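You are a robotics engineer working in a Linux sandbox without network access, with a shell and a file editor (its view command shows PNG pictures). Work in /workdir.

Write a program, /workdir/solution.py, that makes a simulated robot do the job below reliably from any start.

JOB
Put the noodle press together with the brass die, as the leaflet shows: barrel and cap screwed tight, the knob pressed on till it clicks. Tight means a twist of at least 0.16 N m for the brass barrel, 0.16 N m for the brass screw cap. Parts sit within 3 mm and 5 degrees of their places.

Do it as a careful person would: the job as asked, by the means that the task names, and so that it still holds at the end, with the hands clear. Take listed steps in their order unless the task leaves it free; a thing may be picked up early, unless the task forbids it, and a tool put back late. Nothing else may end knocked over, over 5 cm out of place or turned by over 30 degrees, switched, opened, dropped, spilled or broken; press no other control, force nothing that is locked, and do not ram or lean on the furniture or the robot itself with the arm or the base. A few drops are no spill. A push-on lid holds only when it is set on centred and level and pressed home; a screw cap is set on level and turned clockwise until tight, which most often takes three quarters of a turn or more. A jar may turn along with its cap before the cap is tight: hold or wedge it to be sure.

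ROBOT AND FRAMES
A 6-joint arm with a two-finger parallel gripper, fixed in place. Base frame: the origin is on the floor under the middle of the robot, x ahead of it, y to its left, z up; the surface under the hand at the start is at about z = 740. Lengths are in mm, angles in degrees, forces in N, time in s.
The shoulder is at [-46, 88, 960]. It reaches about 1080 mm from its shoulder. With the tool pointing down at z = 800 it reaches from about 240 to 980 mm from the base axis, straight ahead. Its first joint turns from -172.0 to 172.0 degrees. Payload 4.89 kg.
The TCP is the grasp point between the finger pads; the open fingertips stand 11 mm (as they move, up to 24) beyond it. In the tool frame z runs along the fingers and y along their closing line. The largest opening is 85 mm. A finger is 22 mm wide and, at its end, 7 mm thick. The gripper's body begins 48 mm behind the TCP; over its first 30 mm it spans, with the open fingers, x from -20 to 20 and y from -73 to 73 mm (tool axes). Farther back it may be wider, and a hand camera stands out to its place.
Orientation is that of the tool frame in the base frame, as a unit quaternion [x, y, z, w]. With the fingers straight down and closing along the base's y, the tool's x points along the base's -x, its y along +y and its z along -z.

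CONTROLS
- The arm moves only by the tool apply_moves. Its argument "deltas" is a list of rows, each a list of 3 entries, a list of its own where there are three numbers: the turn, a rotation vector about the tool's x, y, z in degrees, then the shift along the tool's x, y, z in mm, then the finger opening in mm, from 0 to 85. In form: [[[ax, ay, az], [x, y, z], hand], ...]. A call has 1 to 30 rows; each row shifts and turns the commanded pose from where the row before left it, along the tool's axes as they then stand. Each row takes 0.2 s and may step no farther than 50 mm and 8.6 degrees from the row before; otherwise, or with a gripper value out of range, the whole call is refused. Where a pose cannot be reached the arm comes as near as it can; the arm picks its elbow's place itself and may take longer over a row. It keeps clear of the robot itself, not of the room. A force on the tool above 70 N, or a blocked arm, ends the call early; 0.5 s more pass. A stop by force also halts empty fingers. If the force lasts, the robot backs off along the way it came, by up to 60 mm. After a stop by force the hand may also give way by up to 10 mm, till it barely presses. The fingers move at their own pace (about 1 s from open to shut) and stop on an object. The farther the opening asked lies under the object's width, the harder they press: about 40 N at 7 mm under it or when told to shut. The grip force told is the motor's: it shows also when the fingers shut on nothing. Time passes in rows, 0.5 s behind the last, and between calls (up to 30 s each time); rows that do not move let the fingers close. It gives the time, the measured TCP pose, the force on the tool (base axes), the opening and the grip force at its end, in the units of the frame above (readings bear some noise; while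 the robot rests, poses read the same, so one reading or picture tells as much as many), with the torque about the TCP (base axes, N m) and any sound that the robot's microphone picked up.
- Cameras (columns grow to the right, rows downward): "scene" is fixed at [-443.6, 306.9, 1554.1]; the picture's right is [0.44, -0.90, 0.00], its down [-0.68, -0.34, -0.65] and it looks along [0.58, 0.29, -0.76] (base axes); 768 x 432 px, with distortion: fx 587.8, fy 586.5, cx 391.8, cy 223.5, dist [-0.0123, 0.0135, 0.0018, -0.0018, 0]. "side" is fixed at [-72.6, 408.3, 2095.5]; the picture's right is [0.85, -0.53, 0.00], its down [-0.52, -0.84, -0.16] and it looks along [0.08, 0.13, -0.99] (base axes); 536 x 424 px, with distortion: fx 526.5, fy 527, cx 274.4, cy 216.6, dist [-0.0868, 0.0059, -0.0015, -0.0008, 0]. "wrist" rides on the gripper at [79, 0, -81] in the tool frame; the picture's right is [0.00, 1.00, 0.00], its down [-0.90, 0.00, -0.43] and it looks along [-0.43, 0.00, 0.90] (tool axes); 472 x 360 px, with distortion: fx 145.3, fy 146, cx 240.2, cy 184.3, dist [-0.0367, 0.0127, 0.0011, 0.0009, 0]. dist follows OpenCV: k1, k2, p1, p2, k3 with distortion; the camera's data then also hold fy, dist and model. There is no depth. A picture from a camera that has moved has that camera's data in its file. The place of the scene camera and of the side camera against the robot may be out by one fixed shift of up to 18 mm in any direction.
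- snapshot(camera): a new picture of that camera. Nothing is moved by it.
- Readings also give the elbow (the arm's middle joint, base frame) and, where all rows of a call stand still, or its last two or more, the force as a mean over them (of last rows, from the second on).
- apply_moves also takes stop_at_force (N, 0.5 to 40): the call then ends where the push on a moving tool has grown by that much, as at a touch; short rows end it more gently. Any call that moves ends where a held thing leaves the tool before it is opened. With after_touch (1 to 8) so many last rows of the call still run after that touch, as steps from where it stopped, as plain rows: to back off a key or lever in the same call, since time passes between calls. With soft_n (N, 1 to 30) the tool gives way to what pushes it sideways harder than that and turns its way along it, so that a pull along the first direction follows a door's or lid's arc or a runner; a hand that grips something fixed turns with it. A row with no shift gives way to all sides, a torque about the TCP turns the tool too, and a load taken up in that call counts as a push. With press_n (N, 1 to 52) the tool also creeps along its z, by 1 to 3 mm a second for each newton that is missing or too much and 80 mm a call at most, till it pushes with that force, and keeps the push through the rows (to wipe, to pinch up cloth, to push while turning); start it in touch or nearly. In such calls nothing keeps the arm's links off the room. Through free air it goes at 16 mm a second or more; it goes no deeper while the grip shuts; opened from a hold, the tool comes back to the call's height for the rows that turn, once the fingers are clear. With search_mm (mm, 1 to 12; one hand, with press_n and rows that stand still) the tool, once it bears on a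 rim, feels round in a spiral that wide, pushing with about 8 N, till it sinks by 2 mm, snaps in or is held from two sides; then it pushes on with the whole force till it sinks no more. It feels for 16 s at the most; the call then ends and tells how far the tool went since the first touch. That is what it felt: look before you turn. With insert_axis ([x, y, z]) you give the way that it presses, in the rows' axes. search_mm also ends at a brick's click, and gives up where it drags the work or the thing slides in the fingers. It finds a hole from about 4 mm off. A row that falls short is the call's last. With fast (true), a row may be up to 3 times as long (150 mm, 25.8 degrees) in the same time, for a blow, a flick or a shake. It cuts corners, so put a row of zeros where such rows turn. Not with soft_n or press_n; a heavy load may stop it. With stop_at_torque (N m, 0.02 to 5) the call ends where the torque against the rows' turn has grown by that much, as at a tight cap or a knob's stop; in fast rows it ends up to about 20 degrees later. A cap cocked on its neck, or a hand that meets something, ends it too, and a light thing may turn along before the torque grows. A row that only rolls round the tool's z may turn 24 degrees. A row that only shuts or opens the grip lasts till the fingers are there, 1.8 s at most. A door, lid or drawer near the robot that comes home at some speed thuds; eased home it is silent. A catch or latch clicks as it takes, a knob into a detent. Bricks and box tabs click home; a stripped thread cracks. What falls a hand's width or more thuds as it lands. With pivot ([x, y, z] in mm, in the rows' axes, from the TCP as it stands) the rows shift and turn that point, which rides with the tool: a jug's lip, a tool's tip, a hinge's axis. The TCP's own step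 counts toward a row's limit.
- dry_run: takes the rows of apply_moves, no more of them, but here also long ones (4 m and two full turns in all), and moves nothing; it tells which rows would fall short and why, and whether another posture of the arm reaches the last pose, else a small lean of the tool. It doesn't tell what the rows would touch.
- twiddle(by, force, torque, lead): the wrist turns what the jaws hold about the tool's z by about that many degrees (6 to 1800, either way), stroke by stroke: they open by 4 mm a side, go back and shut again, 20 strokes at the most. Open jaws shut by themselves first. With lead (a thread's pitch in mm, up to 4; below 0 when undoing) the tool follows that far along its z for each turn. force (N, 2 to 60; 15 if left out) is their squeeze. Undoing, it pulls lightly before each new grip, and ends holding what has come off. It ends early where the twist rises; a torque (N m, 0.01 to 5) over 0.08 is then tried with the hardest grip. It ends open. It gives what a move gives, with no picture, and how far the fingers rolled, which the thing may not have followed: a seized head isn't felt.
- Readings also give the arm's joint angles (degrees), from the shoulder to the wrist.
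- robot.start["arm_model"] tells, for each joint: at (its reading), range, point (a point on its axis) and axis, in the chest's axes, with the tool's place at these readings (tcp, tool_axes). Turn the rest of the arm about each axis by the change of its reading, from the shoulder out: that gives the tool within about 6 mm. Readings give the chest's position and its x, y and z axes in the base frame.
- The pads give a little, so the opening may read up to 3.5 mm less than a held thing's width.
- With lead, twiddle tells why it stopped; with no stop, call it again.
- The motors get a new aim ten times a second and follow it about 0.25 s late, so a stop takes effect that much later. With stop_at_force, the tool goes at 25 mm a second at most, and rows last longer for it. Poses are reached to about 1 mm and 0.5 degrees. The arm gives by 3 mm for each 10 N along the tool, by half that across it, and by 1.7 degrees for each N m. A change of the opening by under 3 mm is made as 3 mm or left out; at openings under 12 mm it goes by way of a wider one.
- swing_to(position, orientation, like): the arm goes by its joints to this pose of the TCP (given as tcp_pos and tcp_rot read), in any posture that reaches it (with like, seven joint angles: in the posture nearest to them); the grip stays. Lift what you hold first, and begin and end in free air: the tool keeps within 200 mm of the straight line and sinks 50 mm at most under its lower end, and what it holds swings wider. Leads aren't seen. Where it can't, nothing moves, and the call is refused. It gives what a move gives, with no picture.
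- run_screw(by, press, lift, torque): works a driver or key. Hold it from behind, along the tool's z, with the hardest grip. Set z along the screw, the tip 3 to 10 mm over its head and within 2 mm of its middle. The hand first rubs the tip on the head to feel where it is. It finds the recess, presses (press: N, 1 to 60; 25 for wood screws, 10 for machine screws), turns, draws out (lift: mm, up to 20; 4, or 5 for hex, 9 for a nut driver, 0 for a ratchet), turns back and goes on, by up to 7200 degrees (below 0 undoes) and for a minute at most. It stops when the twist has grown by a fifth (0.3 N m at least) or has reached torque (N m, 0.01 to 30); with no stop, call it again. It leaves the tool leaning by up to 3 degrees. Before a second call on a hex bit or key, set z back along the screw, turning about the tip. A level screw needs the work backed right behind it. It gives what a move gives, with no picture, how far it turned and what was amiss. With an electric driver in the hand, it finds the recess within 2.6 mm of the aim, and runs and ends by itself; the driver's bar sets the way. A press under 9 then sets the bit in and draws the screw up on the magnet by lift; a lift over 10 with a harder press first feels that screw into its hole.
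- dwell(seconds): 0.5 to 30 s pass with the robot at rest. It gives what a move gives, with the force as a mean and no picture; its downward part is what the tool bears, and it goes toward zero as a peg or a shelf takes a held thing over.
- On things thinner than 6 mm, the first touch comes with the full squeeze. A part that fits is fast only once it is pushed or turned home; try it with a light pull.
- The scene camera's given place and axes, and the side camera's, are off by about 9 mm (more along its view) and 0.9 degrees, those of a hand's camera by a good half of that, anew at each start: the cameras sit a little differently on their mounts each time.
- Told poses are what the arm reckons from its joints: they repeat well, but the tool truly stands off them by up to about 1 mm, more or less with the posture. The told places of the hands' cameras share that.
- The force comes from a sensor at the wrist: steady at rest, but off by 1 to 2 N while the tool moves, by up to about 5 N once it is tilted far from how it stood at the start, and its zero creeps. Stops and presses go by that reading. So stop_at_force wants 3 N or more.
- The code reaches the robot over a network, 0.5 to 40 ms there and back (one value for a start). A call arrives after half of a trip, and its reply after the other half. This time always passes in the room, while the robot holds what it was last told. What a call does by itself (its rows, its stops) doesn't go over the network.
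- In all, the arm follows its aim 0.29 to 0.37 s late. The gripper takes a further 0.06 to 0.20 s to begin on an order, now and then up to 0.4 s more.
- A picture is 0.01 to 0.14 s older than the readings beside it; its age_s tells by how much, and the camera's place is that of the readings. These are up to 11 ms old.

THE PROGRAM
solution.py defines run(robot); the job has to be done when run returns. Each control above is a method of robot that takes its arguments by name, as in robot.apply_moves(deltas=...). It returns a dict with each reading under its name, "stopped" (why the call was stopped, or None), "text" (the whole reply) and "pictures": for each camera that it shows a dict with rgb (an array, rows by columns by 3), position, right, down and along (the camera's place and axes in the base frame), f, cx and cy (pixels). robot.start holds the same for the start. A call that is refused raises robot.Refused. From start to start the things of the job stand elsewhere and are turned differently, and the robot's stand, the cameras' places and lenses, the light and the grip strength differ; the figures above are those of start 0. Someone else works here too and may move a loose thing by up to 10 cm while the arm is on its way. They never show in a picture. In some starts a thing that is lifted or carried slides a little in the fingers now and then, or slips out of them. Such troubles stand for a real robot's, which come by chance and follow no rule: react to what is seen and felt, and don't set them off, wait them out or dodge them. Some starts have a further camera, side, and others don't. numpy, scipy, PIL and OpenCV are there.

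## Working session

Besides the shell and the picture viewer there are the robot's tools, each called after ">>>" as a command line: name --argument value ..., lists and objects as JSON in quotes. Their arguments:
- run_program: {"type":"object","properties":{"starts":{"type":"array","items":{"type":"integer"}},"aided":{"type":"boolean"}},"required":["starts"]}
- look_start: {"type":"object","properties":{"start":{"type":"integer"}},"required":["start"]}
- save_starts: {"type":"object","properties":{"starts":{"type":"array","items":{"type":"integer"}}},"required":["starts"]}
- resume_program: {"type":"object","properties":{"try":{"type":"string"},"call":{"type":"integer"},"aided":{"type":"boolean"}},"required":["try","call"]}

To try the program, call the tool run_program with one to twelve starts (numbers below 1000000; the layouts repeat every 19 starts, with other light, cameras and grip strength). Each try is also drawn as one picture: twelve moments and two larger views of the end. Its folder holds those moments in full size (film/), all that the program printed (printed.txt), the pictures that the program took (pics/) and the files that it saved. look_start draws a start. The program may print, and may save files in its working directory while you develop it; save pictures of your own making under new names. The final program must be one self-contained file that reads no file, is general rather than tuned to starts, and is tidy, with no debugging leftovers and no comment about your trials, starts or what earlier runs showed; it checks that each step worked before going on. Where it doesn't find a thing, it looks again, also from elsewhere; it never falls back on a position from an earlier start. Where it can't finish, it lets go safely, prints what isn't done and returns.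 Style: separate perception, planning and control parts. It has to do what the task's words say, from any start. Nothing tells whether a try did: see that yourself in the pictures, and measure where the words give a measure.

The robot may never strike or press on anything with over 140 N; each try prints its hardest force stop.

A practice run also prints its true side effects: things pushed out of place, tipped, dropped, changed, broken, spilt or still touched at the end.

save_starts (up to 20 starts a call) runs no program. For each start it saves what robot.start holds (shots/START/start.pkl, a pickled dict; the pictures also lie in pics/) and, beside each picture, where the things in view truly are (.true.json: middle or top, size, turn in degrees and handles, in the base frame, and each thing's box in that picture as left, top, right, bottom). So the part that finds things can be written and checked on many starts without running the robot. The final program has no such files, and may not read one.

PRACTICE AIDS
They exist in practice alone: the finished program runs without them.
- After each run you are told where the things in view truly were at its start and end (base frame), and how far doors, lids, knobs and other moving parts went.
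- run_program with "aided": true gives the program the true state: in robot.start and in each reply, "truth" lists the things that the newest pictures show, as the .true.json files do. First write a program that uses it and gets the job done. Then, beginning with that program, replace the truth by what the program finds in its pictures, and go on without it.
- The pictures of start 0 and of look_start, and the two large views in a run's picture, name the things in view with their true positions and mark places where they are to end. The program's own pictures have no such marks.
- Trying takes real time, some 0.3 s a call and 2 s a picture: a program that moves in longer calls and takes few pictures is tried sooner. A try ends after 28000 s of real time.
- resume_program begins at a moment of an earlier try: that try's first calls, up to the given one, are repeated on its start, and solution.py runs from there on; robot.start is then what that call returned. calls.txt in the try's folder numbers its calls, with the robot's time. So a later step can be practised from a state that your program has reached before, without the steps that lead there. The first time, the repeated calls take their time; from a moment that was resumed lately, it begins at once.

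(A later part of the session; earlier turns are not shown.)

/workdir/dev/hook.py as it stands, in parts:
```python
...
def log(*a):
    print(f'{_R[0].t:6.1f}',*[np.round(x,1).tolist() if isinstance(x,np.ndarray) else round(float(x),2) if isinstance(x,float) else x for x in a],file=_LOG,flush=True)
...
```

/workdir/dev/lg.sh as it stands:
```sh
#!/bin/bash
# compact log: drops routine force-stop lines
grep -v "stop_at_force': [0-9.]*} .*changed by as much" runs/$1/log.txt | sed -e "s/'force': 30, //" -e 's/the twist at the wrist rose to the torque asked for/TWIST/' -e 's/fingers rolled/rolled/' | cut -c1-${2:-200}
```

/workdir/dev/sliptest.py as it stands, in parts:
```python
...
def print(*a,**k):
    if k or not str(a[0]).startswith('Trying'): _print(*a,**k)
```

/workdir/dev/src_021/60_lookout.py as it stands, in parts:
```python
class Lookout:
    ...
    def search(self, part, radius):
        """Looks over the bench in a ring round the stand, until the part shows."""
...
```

View /workdir/runs/021_start101/film.png

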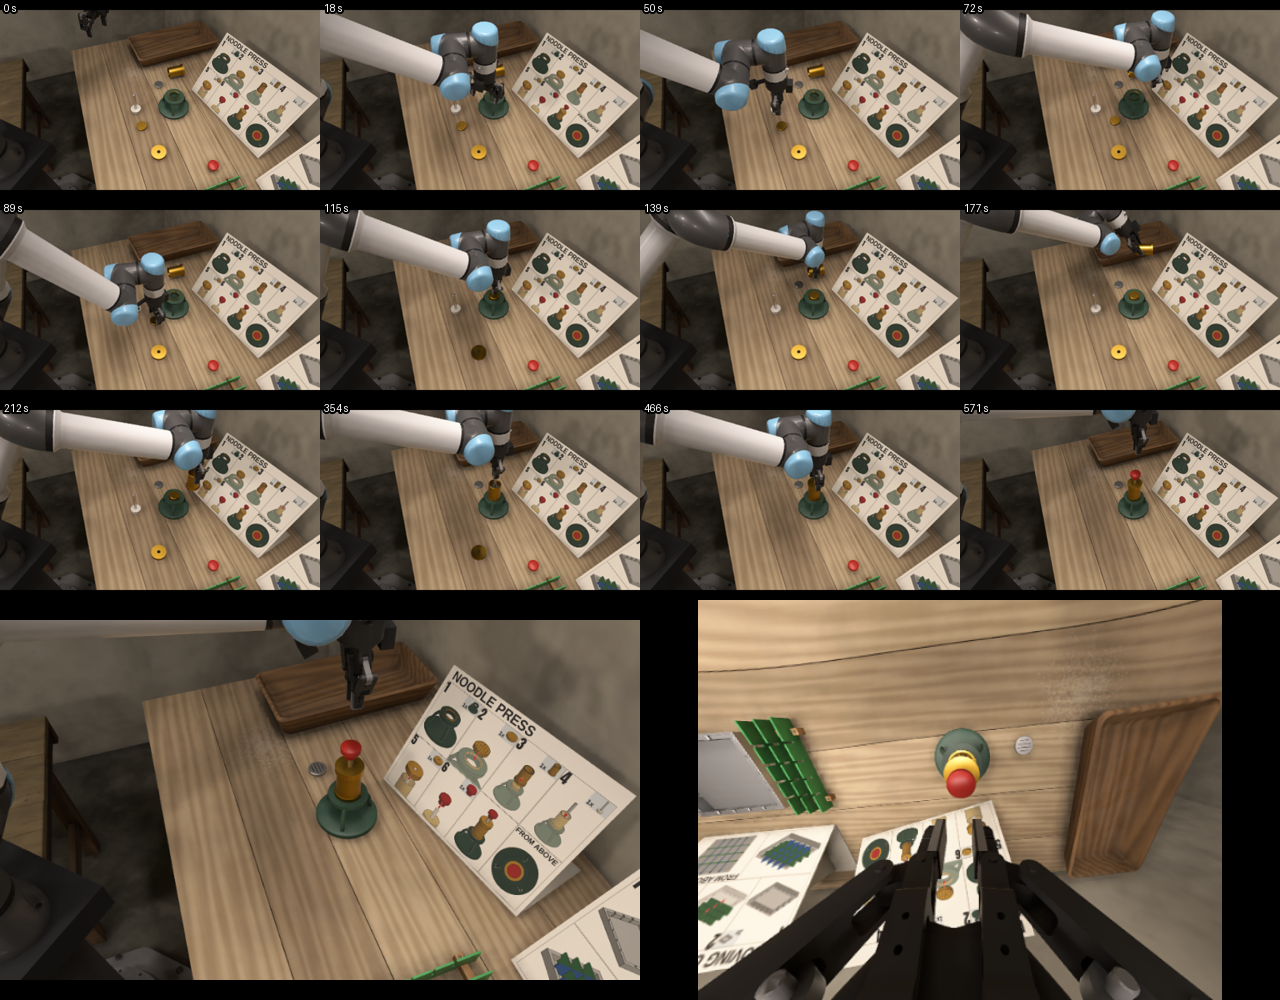

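```bash
cd /workdir; dev/lg.sh 021_start101 220; echo; dev/lg.sh 021_start105 200
```

```text
  27.6 get_bearings #18 p9 [2.2, 3.0, 3.8, -0.5, 0.8, -0.1] [489.8, 515.4, 740.0] None {'stand': 0.99, 'brass die': 0.93, 'barrel': 0.93, 'cap': 0.91, 'knob': 0.82, 'plunger': 0.62}
  46.9 locate #21 p10 brass die 90.0 [409.6, 365.6, 0.0] 1.0 None
  56.8 pick #28 p12 43.9 [0.2, -0.0, 26.1] pitch -0.0 spin 10.2
  60.8    # 30 apply_moves {} [509.4, 506.4, 889.7] F [0.4, -0.4, 0.7] Tz 0.0 o 31.4 stopped in row 6: the held thing left the tool; the commande ['heard: thud']
  60.8 assemble/bring #30 p12 TROUBLE Trouble the brass die slipped out of the fingers
  69.9 press_home #35 p12 brass die None 88.0
  71.8 assemble/seat #37 p13 TROUBLE Trouble the brass die is not on the press
  78.3 search #41 p14 brass die 180.0
  83.3 locate #44 p15 brass die 90.0 [448.4, 413.0, 0.0] 1.0 None
  94.0 pick #51 p17 43.9 [0.2, -0.0, 26.1] pitch 0.0 spin -19.8
 102.1 bring #56 p19 [489.8, 515.0, 740.0] None held None
 106.3 insert #57 p19 78.7 [490.3, 515.5, 844.8]
 120.4    # 64 apply_moves {'press_n': 15.0} [490.2, 515.4, 851.5] F [-2.7, -2.4, 15.6] Tz 0.01 o 0.0  []
 123.9 press_home #67 p19 brass die 87.2 88.0
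 129.7 locate #71 p20 barrel -3.3 [417.7, 710.5, 219.4] 0.97 None
 142.0 pick #78 p22 50.8 [-51.9, 0.0, 6.3] pitch 93.05 spin 14.7
 157.4 set_down #83 p22 [436.2, 709.3, 834.0] -3.3 [449.8, 715.0, -158.1]
 161.6 locate #86 p23 barrel -3.3 [449.3, 717.1, 202.6] 0.94 None
 175.0 pick #93 p25 50.8 [-43.8, 0.0, 36.4] pitch 58.09 spin 31.1
 191.6 set_down #99 p25 [214.4, 561.1, 850.7] 90.0 [209.8, 555.0, 15.6]
 195.9 locate #102 p26 barrel 90.0 [209.4, 554.3, 15.6] 1.0 None
 207.1 pick #109 p28 50.8 [0.4, -0.0, 61.5] pitch 0.24 spin -0.3
 216.0 bring #115 p30 [489.9, 515.2, 740.0] None held None
 219.3 insert #116 p30 83.2 [490.5, 515.6, 884.7]
 273.9    # 117 twiddle {'by': 720.0, 'torque': 0.24, 'lead': 1.7} [489.6, 515.5, 882.0] F [0.1, -0.2, -0.1] Tz 0.0 o 64.0  ['rolled: 720.0']
 312.9    # 118 twiddle {'by': 720.0, 'torque': 0.24, 'lead': 1.7} [490.2, 516.0, 880.5] F [0.8, -0.7, -0.4] Tz 0.01 o 64.4 TWIST ['rolled: 350.0']
 323.6 press_home #125 p30 barrel 152.2 153.0
 327.9 locate #129 p31 plunger 90.0 [345.2, 431.7, 0.0] 1.0 None
 338.1 pick #136 p33 11.9 [0.1, 0.0, 104.0] pitch 0.04 spin -0.3
 347.0 bring #142 p35 [489.5, 515.2, 740.0] None held None
 358.0 insert #144 p35 88.1 [489.4, 515.4, 932.1]
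 375.1    # 151 apply_moves {'press_n': 15.0} [490.1, 515.2, 959.4] F [-1.8, -1.7, 16.3] Tz 0.01 o 0.0  []
 378.6 press_home #154 p35 plunger 195.1 196.0
 384.7 locate #158 p36 cap 90.0 [526.6, 284.3, 0.0] 1.0 None
 394.8 pick #165 p38 58.1 [-0.8, -0.0, 24.3] pitch 0.15 spin 0.2
 402.9 bring #170 p40 [489.5, 515.1, 740.0] None held None
 411.6 insert #172 p40 149.5 [489.0, 515.0, 913.8]
 465.8    # 173 twiddle {'by': 720.0, 'torque': 0.24, 'lead': 1.7} [489.5, 515.1, 910.9] F [-0.5, 0.3, -0.5] Tz 0.0 o 72.3  ['rolled: 720.0']
 506.0    # 174 twiddle {'by': 720.0, 'torque': 0.24, 'lead': 1.7} [489.6, 515.3, 910.1] F [-0.1, -0.3, -0.7] Tz 0.0 o 72.3 TWIST ['rolled: 351.0']
 521.1 press_home #181 p40 cap 158.4 159.0
 527.8 locate #185 p41 knob 90.0 [732.0, 314.7, 0.0] 1.0 None
 539.8 pick #192 p43 39.6 [0.0, -0.0, 31.2] pitch 0.03 spin 50.1
 547.8 bring #197 p45 [488.8, 515.5, 740.0] None held None
 551.7 insert #198 p45 185.3 [489.2, 515.3, 956.5]
 564.8    # 205 apply_moves {'press_n': 52.0} [489.1, 515.8, 977.2] F [-4.5, -3.9, 52.0] Tz 0.0 o 0.0  ['heard: snap']
 568.1 press_home #208 p45 knob 213.5 214.0
 571.3 cpu 38.7

  28.9 get_bearings #18 p9 [-0.3, -3.1, -8.0, 0.2, 0.7, 0.0] [80.4, 737.9, 740.0] None {'stand': 0.99, 'knob': 0.98, 'cap': 0.98, 'brass die': 0.93, 'barrel': 0.91, 'plunger': 0.8}
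  50.0 locate #21 p10 brass die 90.0 [-68.4, 584.2, 0.0] 1.0 None
  61.0 pick #28 p12 44.0 [-0.2, -0.0, 26.3] pitch 0.16 spin -0.2
  64.7    # 30 apply_moves {} [7.2, 689.1, 889.9] F [0.0, -0.2, -1.3] Tz -0.01 o 31.2 stopped in row 5: the held thing left the tool; the commande ['heard: thud']
  64.7 assemble/bring #30 p12 TROUBLE Trouble the brass die slipped out of the fingers
  71.1 search #35 p13 brass die 180.0
  76.8 locate #38 p14 brass die 90.0 [-36.1, 626.8, 0.0] 1.0 None
  82.3 assemble/pick #41 p15 TROUBLE Trouble the brass die is not where it was seen
  88.0 locate #45 p16 brass die 90.0 [-106.7, 629.9, 0.0] 1.0 None
  98.2 pick #52 p18 44.0 [-0.4, 0.0, 27.1] pitch 0.41 spin 0.0
  99.5    # 53 apply_moves {} [-106.1, 629.7, 855.1] F [-0.8, -0.6, -1.4] Tz 0.0 o 31.2 stopped in row 4: the held thing left the tool; the commande []
  99.5 assemble/bring #53 p18 TROUBLE Trouble the brass die slipped out of the fingers
 106.2 search #58 p19 brass die 180.0
 112.1 locate #61 p20 brass die 90.0 [-104.9, 629.4, 0.0] 1.0 None
 121.9 pick #68 p22 44.0 [0.1, 0.0, 26.1] pitch 0.09 spin 0.1
 123.2    # 69 apply_moves {} [-104.8, 629.2, 855.3] F [-0.5, -0.3, -1.4] Tz -0.01 o 31.2 stopped in row 4: the held thing left the tool; the commande []
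 123.2 assemble/bring #69 p22 TROUBLE Trouble the brass die slipped out of the fingers
 130.3 search #74 p23 brass die 180.0
 136.0 locate #77 p24 brass die 90.0 [-103.8, 628.8, 0.0] 1.0 None
 145.9 pick #84 p26 44.0 [0.0, -0.0, 26.5] pitch 0.0 spin 0.0
 154.8 bring #89 p28 [80.3, 737.9, 740.0] None held None
 159.0 insert #90 p28 78.3 [80.2, 738.7, 844.8]
 172.7    # 97 apply_moves {'press_n': 15.0} [80.2, 737.9, 851.5] F [-1.0, -3.8, 13.9] Tz 0.02 o 0.0  []
 176.1 press_home #100 p28 brass die 87.2 88.0
 180.9 locate #104 p29 barrel -3.3 [-83.5, 785.3, 56.6] 0.95 None
 180.9    grasp margin 22.0 lean -8 roll 12 
 194.6 pick #111 p31 50.4 [51.3, -0.0, -1.1] pitch -101.6 spin 33.1
 209.9 set_down #116 p31 [-73.0, 710.1, 833.7] -3.3 [-79.7, 697.9, 60.5]
 214.2 locate #119 p32 barrel -3.3 [-81.7, 699.6, 60.1] 0.96 None
 229.1 pick #126 p34 50.8 [41.9, 0.0, 40.6] pitch -53.99 spin 19.4
 243.4 set_down #131 p34 [-75.7, 731.3, 850.5] 90.0 [-79.7, 737.9, 117.5]
 248.0 locate #134 p35 barrel 90.0 [-79.2, 737.9, 117.5] 0.96 None
 260.1 pick #141 p37 50.8 [0.1, -0.0, 60.7] pitch 0.24 spin 0.2
 268.6 bring #147 p39 [80.6, 738.0, 740.0] None held None
 272.2 insert #148 p39 83.1 [80.7, 738.4, 883.8]
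 326.7    # 149 twiddle {'by': 720.0, 'torque': 0.24, 'lead': 1.7} [80.6, 738.1, 881.1] F [-0.7, -0.2, 0.0] Tz -0.01 o 64.0  ['rolled: 720.0']
 367.0    # 150 twiddle {'by': 720.0, 'torque': 0.24, 'lead': 1.7} [80.5, 737.8, 879.3] F [-0.2, 0.1, -1.0] Tz 0.02 o 64.4 TWIST ['rolled: 352.0']
 377.8 press_home #157 p39 barrel 152.3 153.0
 381.9 locate #161 p40 plunger 90.0 [43.8, 600.6, 0.0] 1.0 None
 392.7 pick #168 p42 12.0 [0.6, -0.0, 103.7] pitch 0.1 spin -0.3
 401.4 bring #174 p44 [81.0, 737.8, 740.0] None held None
 412.5 insert #176 p44 87.7 [81.3, 738.1, 931.4]
 429.0    # 183 apply_moves {'press_n': 15.0} [80.7, 738.4, 959.3] F [-2.8, -0.6, 14.8] Tz 0.0 o 0.0  []
 432.6 press_home #186 p44 plunger 195.0 196.0
 438.4 locate #190 p45 cap 90.0 [248.2, 719.6, 0.0] 1.0 None
 449.1 pick #197 p47 58.4 [0.7, -0.0, 23.9] pitch 0.1 spin 0.1
 450.8    # 198 apply_moves {} [248.4, 720.0, 933.4] F [-0.1, -0.4, -1.1] Tz -0.02 o 46.4 stopped in row 6: the held thing left the tool; the commande []
 450.8 assemble/bring #198 p47 TROUBLE Trouble the cap slipped out of the fingers
 457.2 search #203 p48 cap 180.0
 462.4 locate #206 p49 cap 90.0 [250.0, 718.5, 0.0] 1.0 None
 473.7 pick #213 p51 57.6 [-0.3, -0.0, 23.8] pitch -0.1 spin -0.1
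 481.6 bring #218 p53 [80.9, 738.0, 740.0] None held None
 490.2 insert #220 p53 150.1 [80.9, 738.0, 913.9]
 544.0    # 221 twiddle {'by': 720.0, 'torque': 0.24, 'lead': 1.7} [80.8, 737.6, 910.9] F [-1.4, 0.5, -0.7] Tz 0.0 o 72.4  ['rolled: 720.0']
 583.1    # 222 twiddle {'by': 720.0, 'torque': 0.24, 'lead': 1.7} [81.0, 737.7, 909.6] F [-0.5, -0.3, -0.6] Tz 0.0 o 72.4 TWIST ['rolled: 351.0']
 598.3 press_home #229 p53 cap 158.5 159.0
 603.7 locate #233 p54 knob 90.0 [168.3, 609.3, 0.0] 1.0 None
 615.0 pick #240 p56 39.6 [0.3, -0.0, 30.6] pitch -0.35 spin -0.1
 622.2 bring #245 p58 [81.0, 737.6, 740.0] None held None
 626.4 insert #246 p58 185.4 [81.7, 738.4, 956.0]
 639.4    # 253 apply_moves {'press_n': 52.0} [81.2, 738.0, 977.3] F [-1.6, -7.1, 50.9] Tz 0.02 o 0.0  ['heard: snap']
 643.1 press_home #256 p58 knob 213.5 214.0
 646.2 cpu 54.92
```

```bash
cd /workdir; python3 - <<'E'
import glob,re,ast
rows=[]
for f in sorted(glob.glob('runs/01[0-9]_*/log.txt')+glob.glob('runs/02*/log.txt')):
    L=open(f).read().splitlines()
    last=None; loc=None; npick=0
    for i,l in enumerate(L):
        m=re.match(r'\s*([\d.]+) locate \S+ \S+ (.*?) (-?[\d.]+) (\[.*?\])',l)
        if m: loc=(m[2],float(m[3]),ast.literal_eval(m[4]))
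        m=re.match(r'\s*([\d.]+) pick \S+ \S+ ([\d.]+) (\[.*?\])',l)
        if m: last=(float(m[1]),float(m[2]),ast.literal_eval(m[3])); npick+=1
        if 'left the tool' in l or 'the held thing left' in l:
            m=re.match(r'\s*([\d.]+)\s+# (\d+) (\S+) .*?(\[.*?\])',l)
            p=ast.literal_eval(m[4])
            d=((p[0]-loc[2][0])**2+(p[1]-loc[2][1])**2)**.5
            print(f[5:-8],loc[0],loc[1],'dt %.1f'%(float(m[1])-last[0]),'z %.0f'%p[2],'lift %.0f'%(p[2]-740-last[2][2]),'d %.0f'%d,'o',last[1],'foot',last[2],re.search(r'row \d+',l)[0],'thud' if 'thud' in l else '')
E
cat runs/021_start105/calls.txt | sed -n 48,72p | cut -c1-220
```

```text
013_start38 barrel 90.0 dt 27.8 z 851 lift 76 d 1 o 50.5 foot [45.6, -0.0, 34.4] row 7 
48 93.3 s snapshot
49 95.5 s apply_moves
50 97.0 s apply_moves
51 97.0 s snapshot
52 98.2 s apply_moves
53 99.5 s apply_moves
54 100.3 s apply_moves
55 101.6 s apply_moves
56 103.7 s apply_moves
57 106.2 s apply_moves
58 106.2 s snapshot
59 110.2 s apply_moves
60 112.1 s apply_moves
61 112.2 s snapshot
62 115.2 s apply_moves
63 117.3 s apply_moves
64 117.3 s snapshot
65 119.2 s apply_moves
66 120.7 s apply_moves
67 120.8 s snapshot
68 121.9 s apply_moves
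69 123.2 s apply_moves
70 124.1 s apply_moves
71 125.5 s apply_moves
72 127.7 s apply_movesTraceback (most recent call last):
  File "<stdin>", line 13, in <module>
TypeError: 'NoneType' object is not subscriptable
```

```bash
cd /workdir; cat src/28_hand.py src/40_plan.py
```

```text
# ----------------------------------------------------------------------------
# Planning
# ----------------------------------------------------------------------------

CAMERA_OUT = 79.0


def hand_spheres(opening):
    """The hand as spheres (x, y, z, radius) in the tool frame."""
    half, tip = opening / 2.0, finger_reach(opening)
    finger = [(x, half + 3.5, tip - back, 4.5) for x in (-7.5, 0.0, 7.5) for back in (4.0, 10.0)]
    finger += [(x, half + side, tip - back, radius) for x in (-6.0, 6.0) for side, back, radius in
               ((5.0, 18.0, 6.5), (6.5, 27.0, 7.5), (8.0, 36.0, 9.0), (20.0, 46.0, 12.0))]
    finger += [(x, y, z, radius) for x in (-8.0, 8.0) for y, z, radius in
               ((half + 3.0, tip - 48.0, 12.0), (half / 2 + 8.0, tip - 62.0, 13.0),
                (max(half + 20.0, 48.0), -50.0, 13.0), (max(half + 16.0, 50.0), -70.0, 15.0))]
    finger += [(0.0, 18.0, -68.0, 21.0), (0.0, 38.0, -75.0, 20.0)]
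    body = [(0, 0, -70, 22), (0, 0, -110, 42), (0, 0, -150, 42), (0, 0, -195, 42), (-47, 0, -102, 29),
            (84, 0, -92, 23), (56, 0, -108, 13)]
    return np.array(finger + [(x, -y, z, r) for x, y, z, r in finger] + body, float)


def part_spheres(part, pose):
    spheres = []
    for piece in part.pieces:
        heights, radius = [h for h, _ in piece], max(r for _, r in piece)
        inset = min(radius / 2.0, np.ptp(heights) / 2.0)
        for height in np.linspace(min(heights) + inset, max(heights) - inset, int(np.ptp(heights) / radius) + 1):
            spheres.append(np.r_[pose.point(height), radius + 1.0])
    return np.array(spheres)


def placed(spheres, pos, rot):
    return np.column_stack([pos + spheres[:, :3] @ rot.T, spheres[:, 3]])


class Room:
    """Free space over the bench. Known parts are solids; whatever else hides the wood may be tall."""

    EDGE, RISE, TALLEST = 55.0, 2.0, 275.0

    def __init__(self, scene, without=None):
        hidden = ndimage.binary_opening(~scene.bare, np.ones((2, 2)))
        self.outside = scene.CELL * (ndimage.distance_transform_edt(~hidden)
                                     - ndimage.distance_transform_edt(hidden) - np.where(hidden, -0.5, 0.5))
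        self.corner, self.cell = scene.corner, scene.CELL
        self.solids = [(part, pose) for part, pose in scene.solids() if part is not without]
        self.solids.append((Part("neck", "brass", (((0, 44), (70, 44)), ((70, 26), (NECK[0], 26)))), scene.stand))
        self.cylinders = np.array([
            np.r_[pose.foot, pose.axis, piece[0][0], piece[-1][0], max(r for _, r in piece)]
            for part, pose in self.solids for piece in part.pieces])

    def clearance(self, spheres):
        """The smallest gap between these spheres and anything that stands on the bench."""
        cells = (spheres[:, :2] - self.corner).T / self.cell
        aside, height = ndimage.map_coordinates(self.outside, cells, order=1, mode="nearest"), spheres[:, 2] - BENCH
        slanted = (self.RISE * aside + height - self.EDGE) / np.hypot(self.RISE, 1.0)
        unknown = np.max([aside, slanted, height - self.TALLEST], axis=0)
        foot, axis, (low, high, radius) = self.cylinders[:, :3], self.cylinders[:, 3:6], self.cylinders[:, 6:].T
        offset = spheres[:, None, :3] - foot
        along = np.sum(offset * axis, axis=2)
        out = np.linalg.norm(offset - along[..., None] * axis, axis=2) - radius
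        beyond = np.maximum(low - along, along - high)
        known = np.hypot(np.maximum(out, 0), np.maximum(beyond, 0)) + np.minimum(np.maximum(out, beyond), 0)
        return float(np.min(np.minimum(unknown, known.min(axis=1)) - spheres[:, 3]))


@dataclass
class Hold:
    """A part in the hand."""
    part: Part
    pose: Pose                  # in the tool frame
    width: float                # between the fingers
    slopes: tuple               # the rests in which it may be put down
    seen: np.ndarray = None     # how the camera saw it when it was gripped

    @property
    def pitch(self):
        """Angle between the part and a part that hangs upright in line with the tool."""
        return np.degrees(np.arctan2(self.pose.axis[0], -self.pose.axis[2]))

    def tool_at(self, foot, rot):
        return foot - rot @ self.pose.foot

    def tilted_to(self, slope):
        """The tool axes, as near to pointing down at yaw 0 as can be, that give the part's axis this slope."""
        axis = pointing_down(0.0) @ self.pose.axis
        angle = slope - np.degrees(np.arctan2(axis[2], np.hypot(*axis[:2])))
        return turn(angle * heading(bearing(axis) - 90.0)) @ pointing_down(0.0)


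def jaw_for(width):
    return float(np.clip(width + 18.0, 44.0, 85.0))


@dataclass
class Grasp:
    pos: np.ndarray
    rot: np.ndarray
    above: np.ndarray   # where the straight approach begins
    width: float
    lean: float
    roll: float = 0.0
    margin: float = 0.0

    def repeats(self, other):
        return span(self.pos, other.pos) < 15.0 and np.linalg.norm(turn_between(self.rot, other.rot)) < 15.0

    def hold(self, sighting, pos, rot):
        """The hold that it gives with the tool at this pose. Fingers that close across a part centre it."""
        part, pose = sighting.part, sighting.pose.in_frame(pos, rot)
        if self.width != part.width:
            return Hold(part, pose, self.width, (sighting.slope,))
        return Hold(part, Pose(pose.foot * [1, 0, 1], unit(pose.axis * [1, 0, 1])), self.width, part.slopes)


def rise_over(part, pose, pos):
    """How far the TCP must rise from `pos` for the fingertips to clear the part."""
    top = max(pose.point(h)[2] + r * np.hypot(*pose.axis[:2]) for piece in part.pieces for h, r in piece)
    return max(top + 36.0 - pos[2], 20.0)


def tool_for(tips, rot, width, gap):
    """The TCP that has the fingertips at this place, or as far short of it as keeps this gap to the bench."""
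    lowest = tips[2] - 11.0 * abs(rot[2, 0]) - (jaw_for(width) / 2.0 + 7.0) * abs(rot[2, 1])
    return tips + (min((BENCH + gap - lowest) / rot[2, 2], 0.0) - finger_reach(width)) * rot[:, 2]


def cross_grasp(sighting, yaw, lean, roll):
    """Pinches the part across its axis; `roll` turns the hand about that axis."""
    part, pose = sighting.part, sighting.pose
    rolled = turn(roll * pose.axis)
    rot = rolled @ pointing_down(yaw, lean)
    tips = pose.point(part.pinch_at(sighting.slope)) + 12.0 * rot[:, 2]
    if lean and part.height < 20.0:
        tips = tips + 6.0 * np.sign(rot[2, 0]) * rot[:, 0]
    pos = tool_for(tips, rot, part.width, 3.0 if lean else 4.0)
    return Grasp(pos, rot, pos + rise_over(part, pose, pos) * rolled[:, 2], part.width, lean, roll)


def end_grasp(sighting, way, lean):
    """Pinches a lying part along its axis, which takes no room at its sides; the fingertips stay over a rod."""
    part, pose = sighting.part, sighting.pose
    down = unit(pose.axis[2] * pose.axis - UP)
    rot = np.column_stack([np.cross(way * pose.axis, down), way * pose.axis, down]) @ turn([0.0, lean, 0.0])
    pos = tool_for(pose.point(part.length / 2.0) + (-8.5 if part.rod else 5.0) * rot[:, 2], rot, part.length, 3.0)
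    return Grasp(pos, rot, pos - rise_over(part, pose, pos) * down, part.length, lean)


class Planner:
    """Chooses poses and routes that the arm can reach and that keep clear of the room."""

    AMPLE, STEEPEST = 22.0, 62.0

    def __init__(self, kin, room, opening, hold=None):
        self.kin, self.room, self.opening, self.hold = kin, room, opening, hold
        self.hand = hand_spheres(opening)
        self.body = self.hand[self.hand[:, 2] < -45.0]
        self.load = part_spheres(hold.part, hold.pose) if hold else np.zeros((0, 4))

    def with_opening(self, opening):
        """A planner for the empty hand at this opening."""
        return Planner(self.kin, self.room, opening)

    @staticmethod
    def over_bench(spheres):
        """The margin to the bench itself, whose height is known better than anything else."""
        gap = np.min(spheres[:, 2] - spheres[:, 3]) - BENCH
        return gap + 8.0 if gap > 4.0 else -np.inf

    def margin(self, pos, rot):
        """The gap round the hand, its load and the wrist, up to an ample one; -inf if out of reach."""
        solution = self.kin.solve(pos, rot)
        if solution is None:
            return -np.inf
        links = np.column_stack([solution[1][1:], np.full(3, 55.0)])
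        everything = np.vstack([placed(self.hand, pos, rot), placed(self.load, pos, rot), links])
        return min(self.room.clearance(everything), self.over_bench(placed(self.body, pos, rot)), self.AMPLE)

    def sweep(self, start, end):
        """The smallest margin on the way between two poses."""
        pose, length, turned = self.kin.between(start, end)
        poses = [pose(f) for f in np.linspace(0.0, 1.0, int(max(length / 20.0, turned / 10.0)) + 2)]
        margin = min(self.margin(*p) for p in poses)
        if margin > -np.inf and np.abs(np.diff([self.kin.solve(*p)[0] for p in poses])).max() > 90.0:
            return -np.inf
        return margin

    def route(self, start, end):
        """Waypoints up, across and down, as low as is clear."""
        enough = min(self.margin(*start), self.margin(*end), 15.0) - 3.0
        best = -np.inf, None
        for z in np.arange(max(start[0][2], end[0][2]), BENCH + 420.0, 20.0):
            rise, fall = ((self.kin.within_reach(at(pos, z), rot), rot) for pos, rot in (start, end))
            margin = self.sweep(rise, fall)
            if margin > best[0] + 2.0:
                best = margin, [rise, fall, end]
            if margin >= max(enough, 5.0):
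                break
        if best[1] is None:
            raise Trouble("there is no route")
        return best[1]

    def look_pose(self, point, z, yaw_now, best_spin=0.0, then_over=False):
        """A pose with the camera straight over the point, or as nearly as can be."""
        options, empty = [], self.with_opening(self.opening)
        for spin in range(-150, 151, 15):
            yaw = self.kin.yaw(point, spin)
            rot = pointing_down(yaw)
            for height in z + np.array([0.0, 50.0, 100.0, 150.0]):
                ideal = at(point, height) - CAMERA_OUT * rot[:, 0]
                pos = self.kin.within_reach(ideal, rot)
                margin = self.margin(pos, rot)
                if then_over:
                    margin = min(margin, empty.margin(at(point, height), rot) + 10.0)
                cost = 0.5 * span(pos, ideal) + 0.15 * (height - z)
                cost += 0.02 * abs(wrap(yaw - yaw_now)) + 0.03 * abs(spin - best_spin)
                options.append((margin - cost, pos, rot))
                if margin >= self.AMPLE:
                    break
        return max(options, key=lambda option: option[0])[1:]

    def yaws(self, sighting):
        """Yaws at which the fingers close across the part, each with the way (1 or -1) to lean to stand it up."""
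        if abs(sighting.slope) != 90.0:
            return [(sighting.values[2], 1.0), (sighting.values[2] + 180.0, -1.0)]
        ways = (1.0,) if sighting.slope > 0.0 else (1.0, -1.0)
        return list(product((self.kin.yaw(sighting.values, spin) for spin in range(-160, 161, 10)), ways))

    def rated(self, grasp, limit=np.inf):
        grasp.margin = min(self.margin(grasp.pos, grasp.rot), self.margin(grasp.above, grasp.rot) + 10.0, limit)
        return grasp

    def plain_grasps(self, sighting):
        """The ways to take a part from about straight above."""
        rolls = (0,) if abs(sighting.slope) == 90.0 else (0, -12, 12, -22, 22)
        for yaw, lean, roll in product({yaw for yaw, _ in self.yaws(sighting)}, (0, -8, 8, -14, 14, -20, 20), rolls):
            yield self.rated(cross_grasp(sighting, yaw, lean, roll))

    def end_grasps(self, sighting):
        """The ways to take a lying part by its ends, to move it away from something close by its side."""
        hand = self.with_opening(jaw_for(sighting.part.length))
        for way, lean in product((1.0, -1.0), range(-40, 41, 10)) if abs(sighting.slope) != 90.0 else ():
            yield hand.rated(end_grasp(sighting, way, lean), limit=8.0)

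    def turning_grasps(self, sighting):
        """The leaning ways to take a toppled part, so that it can be set down in its next rest toward upright."""
        slope = sighting.part.next_slope(sighting.slope)
        then, swing = resting(sighting.part, slope)(np.zeros(3)), slope - sighting.slope
        for (yaw, way), lean in product(self.yaws(sighting), np.arange(swing - 58.0, 58.1, 4.0)):
            grasp = cross_grasp(sighting, yaw, -way * lean, 0)
            rot = pointing_down(0.0, way * (swing - lean))
            held = sighting.pose.in_frame(grasp.pos, grasp.rot)
            yield self.rated(grasp, self.over_bench(placed(self.body, then.foot - rot @ held.foot, rot)))

    def grasp(self, sighting, yaw_now, failed, must_turn):
        """The best way to take a part: one that can stand it up, if that is needed and there is room."""
        def worth(grasp):
            return grasp.margin - 20.0 * sum(grasp.repeats(other) for other in failed)

        def score(grasp, best_lean, strictness):
            return worth(grasp) - strictness * (abs(abs(grasp.lean) - best_lean) + abs(grasp.roll)) \
                - 0.02 * abs(wrap(bearing(grasp.rot[:, 0]) - yaw_now))

        swing = sighting.part.next_slope(sighting.slope) - sighting.slope
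        if swing:
            turning = max(self.turning_grasps(sighting), key=lambda g: score(g, swing / 2.0, 0.2))
            if worth(turning) > (0.0 if must_turn else 8.0):
                return turning
        best = max(self.plain_grasps(sighting), key=lambda g: score(g, 0.0, 0.3 if swing else 2.5))
        if worth(best) < 0.0:
            best = max([best, *self.end_grasps(sighting)], key=lambda g: score(g, 0.0, 0.15))
        if best.margin == -np.inf:
            raise DeadEnd(f"the {sighting.part.name} is out of reach")
        return best

    def set_downs(self, near, stand):
        """(pos, rot, sighting) of good ways to put the held part on a free spot, the best first."""
        hold, empty = self.hold, self.with_opening(jaw_for(self.hold.part.width))
        for slope in sorted(hold.slopes, reverse=True):
            tilted, options = hold.tilted_to(slope), []
            if -tilted[2, 2] < np.cos(np.radians(self.STEEPEST)):
                continue
            for (cost, spot), spin in product(self.free_spots(near, stand), range(-150, 151, 20)):
                rot = turn(self.kin.yaw(spot, spin) * UP) @ tilted
                sighting = Sighting(hold.part, slope, at(spot, bearing(rot @ hold.pose.axis)), belief=0.7)
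                pos = hold.tool_at(sighting.pose.foot, rot)
                margin = min(self.margin(pos, rot), self.margin(pos + 60.0 * UP, rot))
                if abs(slope) != 90.0 and margin > 0.0:
                    margin = min(margin, max(grasp.margin for grasp in empty.turning_grasps(sighting)))
                if margin > 0.0:
                    options.append((margin - cost - 0.02 * abs(spin), pos, rot, sighting))
            for option in sorted(options, key=lambda option: -option[0])[:20]:
                yield option[1:]

    def free_spots(self, near, stand):
        """(cost, place) with bare bench all round and well within reach: roomy ones near a point first."""
        spots = []
        for x, y in product(range(-360, 361, 40), repeat=2):
            spot = stand.foot + [x, y, 0.0]
            room = self.room.clearance(np.array([[*spot[:2], BENCH + 20.0, 60.0]]))
            if room > 0.0 and 400.0 < span(spot, self.kin.base) < 830.0:
                spots.append((0.03 * span(spot, near) - 0.08 * min(room, 60.0), spot))
        return sorted(spots, key=lambda item: item[0])[:40]
```

```bash
cd /workdir; cat > dev/slips.py <<'E'
import glob,re,ast
for f in sorted(glob.glob('runs/01[3-9]_*/log.txt')+glob.glob('runs/02*/log.txt')):
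    L=open(f).read().splitlines()
    last=None; loc=None
    for i,l in enumerate(L):
        m=re.match(r'\s*([\d.]+) locate \S+ \S+ (.*?) (-?[\d.]+) (\[.*?\])',l)
        if m: loc=(m[2],float(m[3]),ast.literal_eval(m[4])); last=None
        m=re.match(r'\s*([\d.]+) pick \S+ \S+ ([\d.]+) (\[.*?\])',l)
        if m: last=(float(m[1]),float(m[2]),ast.literal_eval(m[3]))
        if 'left the tool' in l or 'the held thing left' in l:
            m=re.match(r'\s*([\d.]+)\s+# (\d+) (\S+) .*?(\[.*?\])',l)
            p=ast.literal_eval(m[4])
            d=((p[0]-loc[2][0])**2+(p[1]-loc[2][1])**2)**.5
            r=re.search(r'row \d+',l)
            print(f[5:-8],loc[0],loc[1],last and 'dt %.1f'%(float(m[1])-last[0]),'z %.0f'%p[2],last and 'lift %.0f'%(p[2]-740-last[2][2]),'d %.0f'%d,last and last[1:],r and r[0],'thud' if 'thud' in l else '')
E
python3 dev/slips.py
```

```text
013_start38 barrel 90.0 None z 851 None d 1 None row 7 Traceback (most recent call last):
  File "/workdir/dev/slips.py", line 12, in <module>
    p=ast.literal_eval(m[4])
                       ~^^^
TypeError: 'NoneType' object is not subscriptable
```

```bash
cd /workdir; sed -i "s/            p=ast.literal_eval(m\[4\])/            if not m: continue\n            p=ast.literal_eval(m[4])/" dev/slips.py; python3 dev/slips.py
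```

```text
013_start38 barrel 90.0 None z 851 None d 1 None row 7 
013_start38 knob 90.0 dt 2.4 z 981 lift 210 d 264 (39.5, [0.5, -0.0, 30.7]) row 9 thud
013_start44 knob 90.0 None z 806 None d 1 None row 6 
015_start46 cap 90.0 None z 789 None d 0 None row 6 
015_start46 brass die 90.0 dt 1.3 z 836 lift 69 d 0 (44.0, [0.7, -0.0, 27.0]) row 4 
017_start49 cap 90.0 None z 790 None d 0 None row 6 
017_start50 knob -5.7 dt 5.5 z 793 lift 28 d 5 (39.6, [13.2, -0.0, 25.0]) row 2 
017_start51 barrel 90.0 None z 850 None d 1 None row 7 
017_start51 barrel 90.0 None z 851 None d 1 None row 7 
017_start51 barrel 90.0 None z 851 None d 0 None row 7 
017_start53 knob -90.0 dt 3.0 z 806 lift 69 d 134 (39.6, [-3.0, -0.0, -2.6]) row 11 
017_start53 cap 90.0 None z 789 None d 1 None row 6 
017_start53 cap 90.0 None z 788 None d 0 None row 6 
018_start49 plunger 90.0 None z 884 None d 0 None row 6 
018_start49 plunger 90.0 dt 3.2 z 884 lift 40 d 22 (12.1, [-0.6, 0.0, 103.9]) row 13 
018_start52 plunger 90.0 None z 884 None d 0 None row 6 
018_start52 plunger 90.0 None z 883 None d 0 None row 6 
018_start52 plunger -9.4 dt 5.7 z 821 lift 83 d 43 (11.7, [57.6, 0.0, -2.6]) row 7 
019_start51 barrel 90.0 dt 1.8 z 952 lift 152 d 1 (50.8, [0.5, -0.0, 60.7]) row 7 thud
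019_start51 plunger 90.0 dt 3.9 z 1063 lift 218 d 110 (12.0, [0.3, -0.0, 104.7]) row 5 thud
019_start54 plunger 90.0 dt 2.1 z 1062 lift 217 d 0 (12.0, [1.0, -0.0, 104.8]) row 8 thud
019_start55 plunger 90.0 dt 1.9 z 1062 lift 217 d 0 (11.9, [1.0, 0.0, 104.5]) row 8 thud
019_start60 brass die 90.0 dt 11.4 z 856 lift 90 d 216 (44.0, [0.1, 0.0, 26.3]) row 4 
019_start63 barrel -3.3 None z 829 None d 20 None row 6 
019_start63 plunger 90.0 None z 883 None d 1 None row 6 
020_start66 barrel -3.3 dt 4.8 z 855 lift 73 d 103 (50.4, [-39.9, -0.0, 42.2]) row 15 
020_start66 plunger 90.0 dt 2.2 z 1032 lift 188 d 0 (12.0, [-0.2, -0.0, 103.8]) row 8 thud
020_start66 plunger -9.4 dt 1.5 z 835 lift 44 d 19 (12.0, [50.9, -0.0, 51.3]) row 2 
020_start67 barrel -3.3 None z 834 None d 5 None row 7 
020_start67 plunger -9.4 dt 7.9 z 821 lift 48 d 65 (14.7, [0.0, -6.4, 32.9]) row 16 
020_start68 brass die 90.0 dt 3.3 z 890 lift 123 d 81 (43.7, [0.2, 0.0, 26.8]) row 4 thud
020_start68 brass die 90.0 dt 1.7 z 890 lift 124 d 0 (43.7, [-0.1, 0.0, 26.0]) row 7 thud
020_start69 barrel -3.3 None z 834 None d 4 None row 7 
020_start73 brass die 90.0 dt 4.2 z 890 lift 123 d 219 (43.7, [0.1, -0.0, 26.4]) row 8 
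021_start101 brass die 90.0 dt 4.0 z 890 lift 124 d 173 (43.9, [0.2, -0.0, 26.1]) row 6 thud
021_start102 cap 90.0 dt 1.8 z 943 lift 178 d 0 (58.3, [0.1, 0.0, 24.3]) row 6 
021_start105 brass die 90.0 dt 3.7 z 890 lift 124 d 129 (44.0, [-0.2, -0.0, 26.3]) row 5 thud
021_start105 brass die 90.0 dt 1.3 z 855 lift 88 d 1 (44.0, [-0.4, 0.0, 27.1]) row 4 
021_start105 brass die 90.0 dt 1.3 z 855 lift 89 d 0 (44.0, [0.1, 0.0, 26.1]) row 4 
021_start105 cap 90.0 dt 1.7 z 933 lift 169 d 0 (58.4, [0.7, -0.0, 23.9]) row 6 
```

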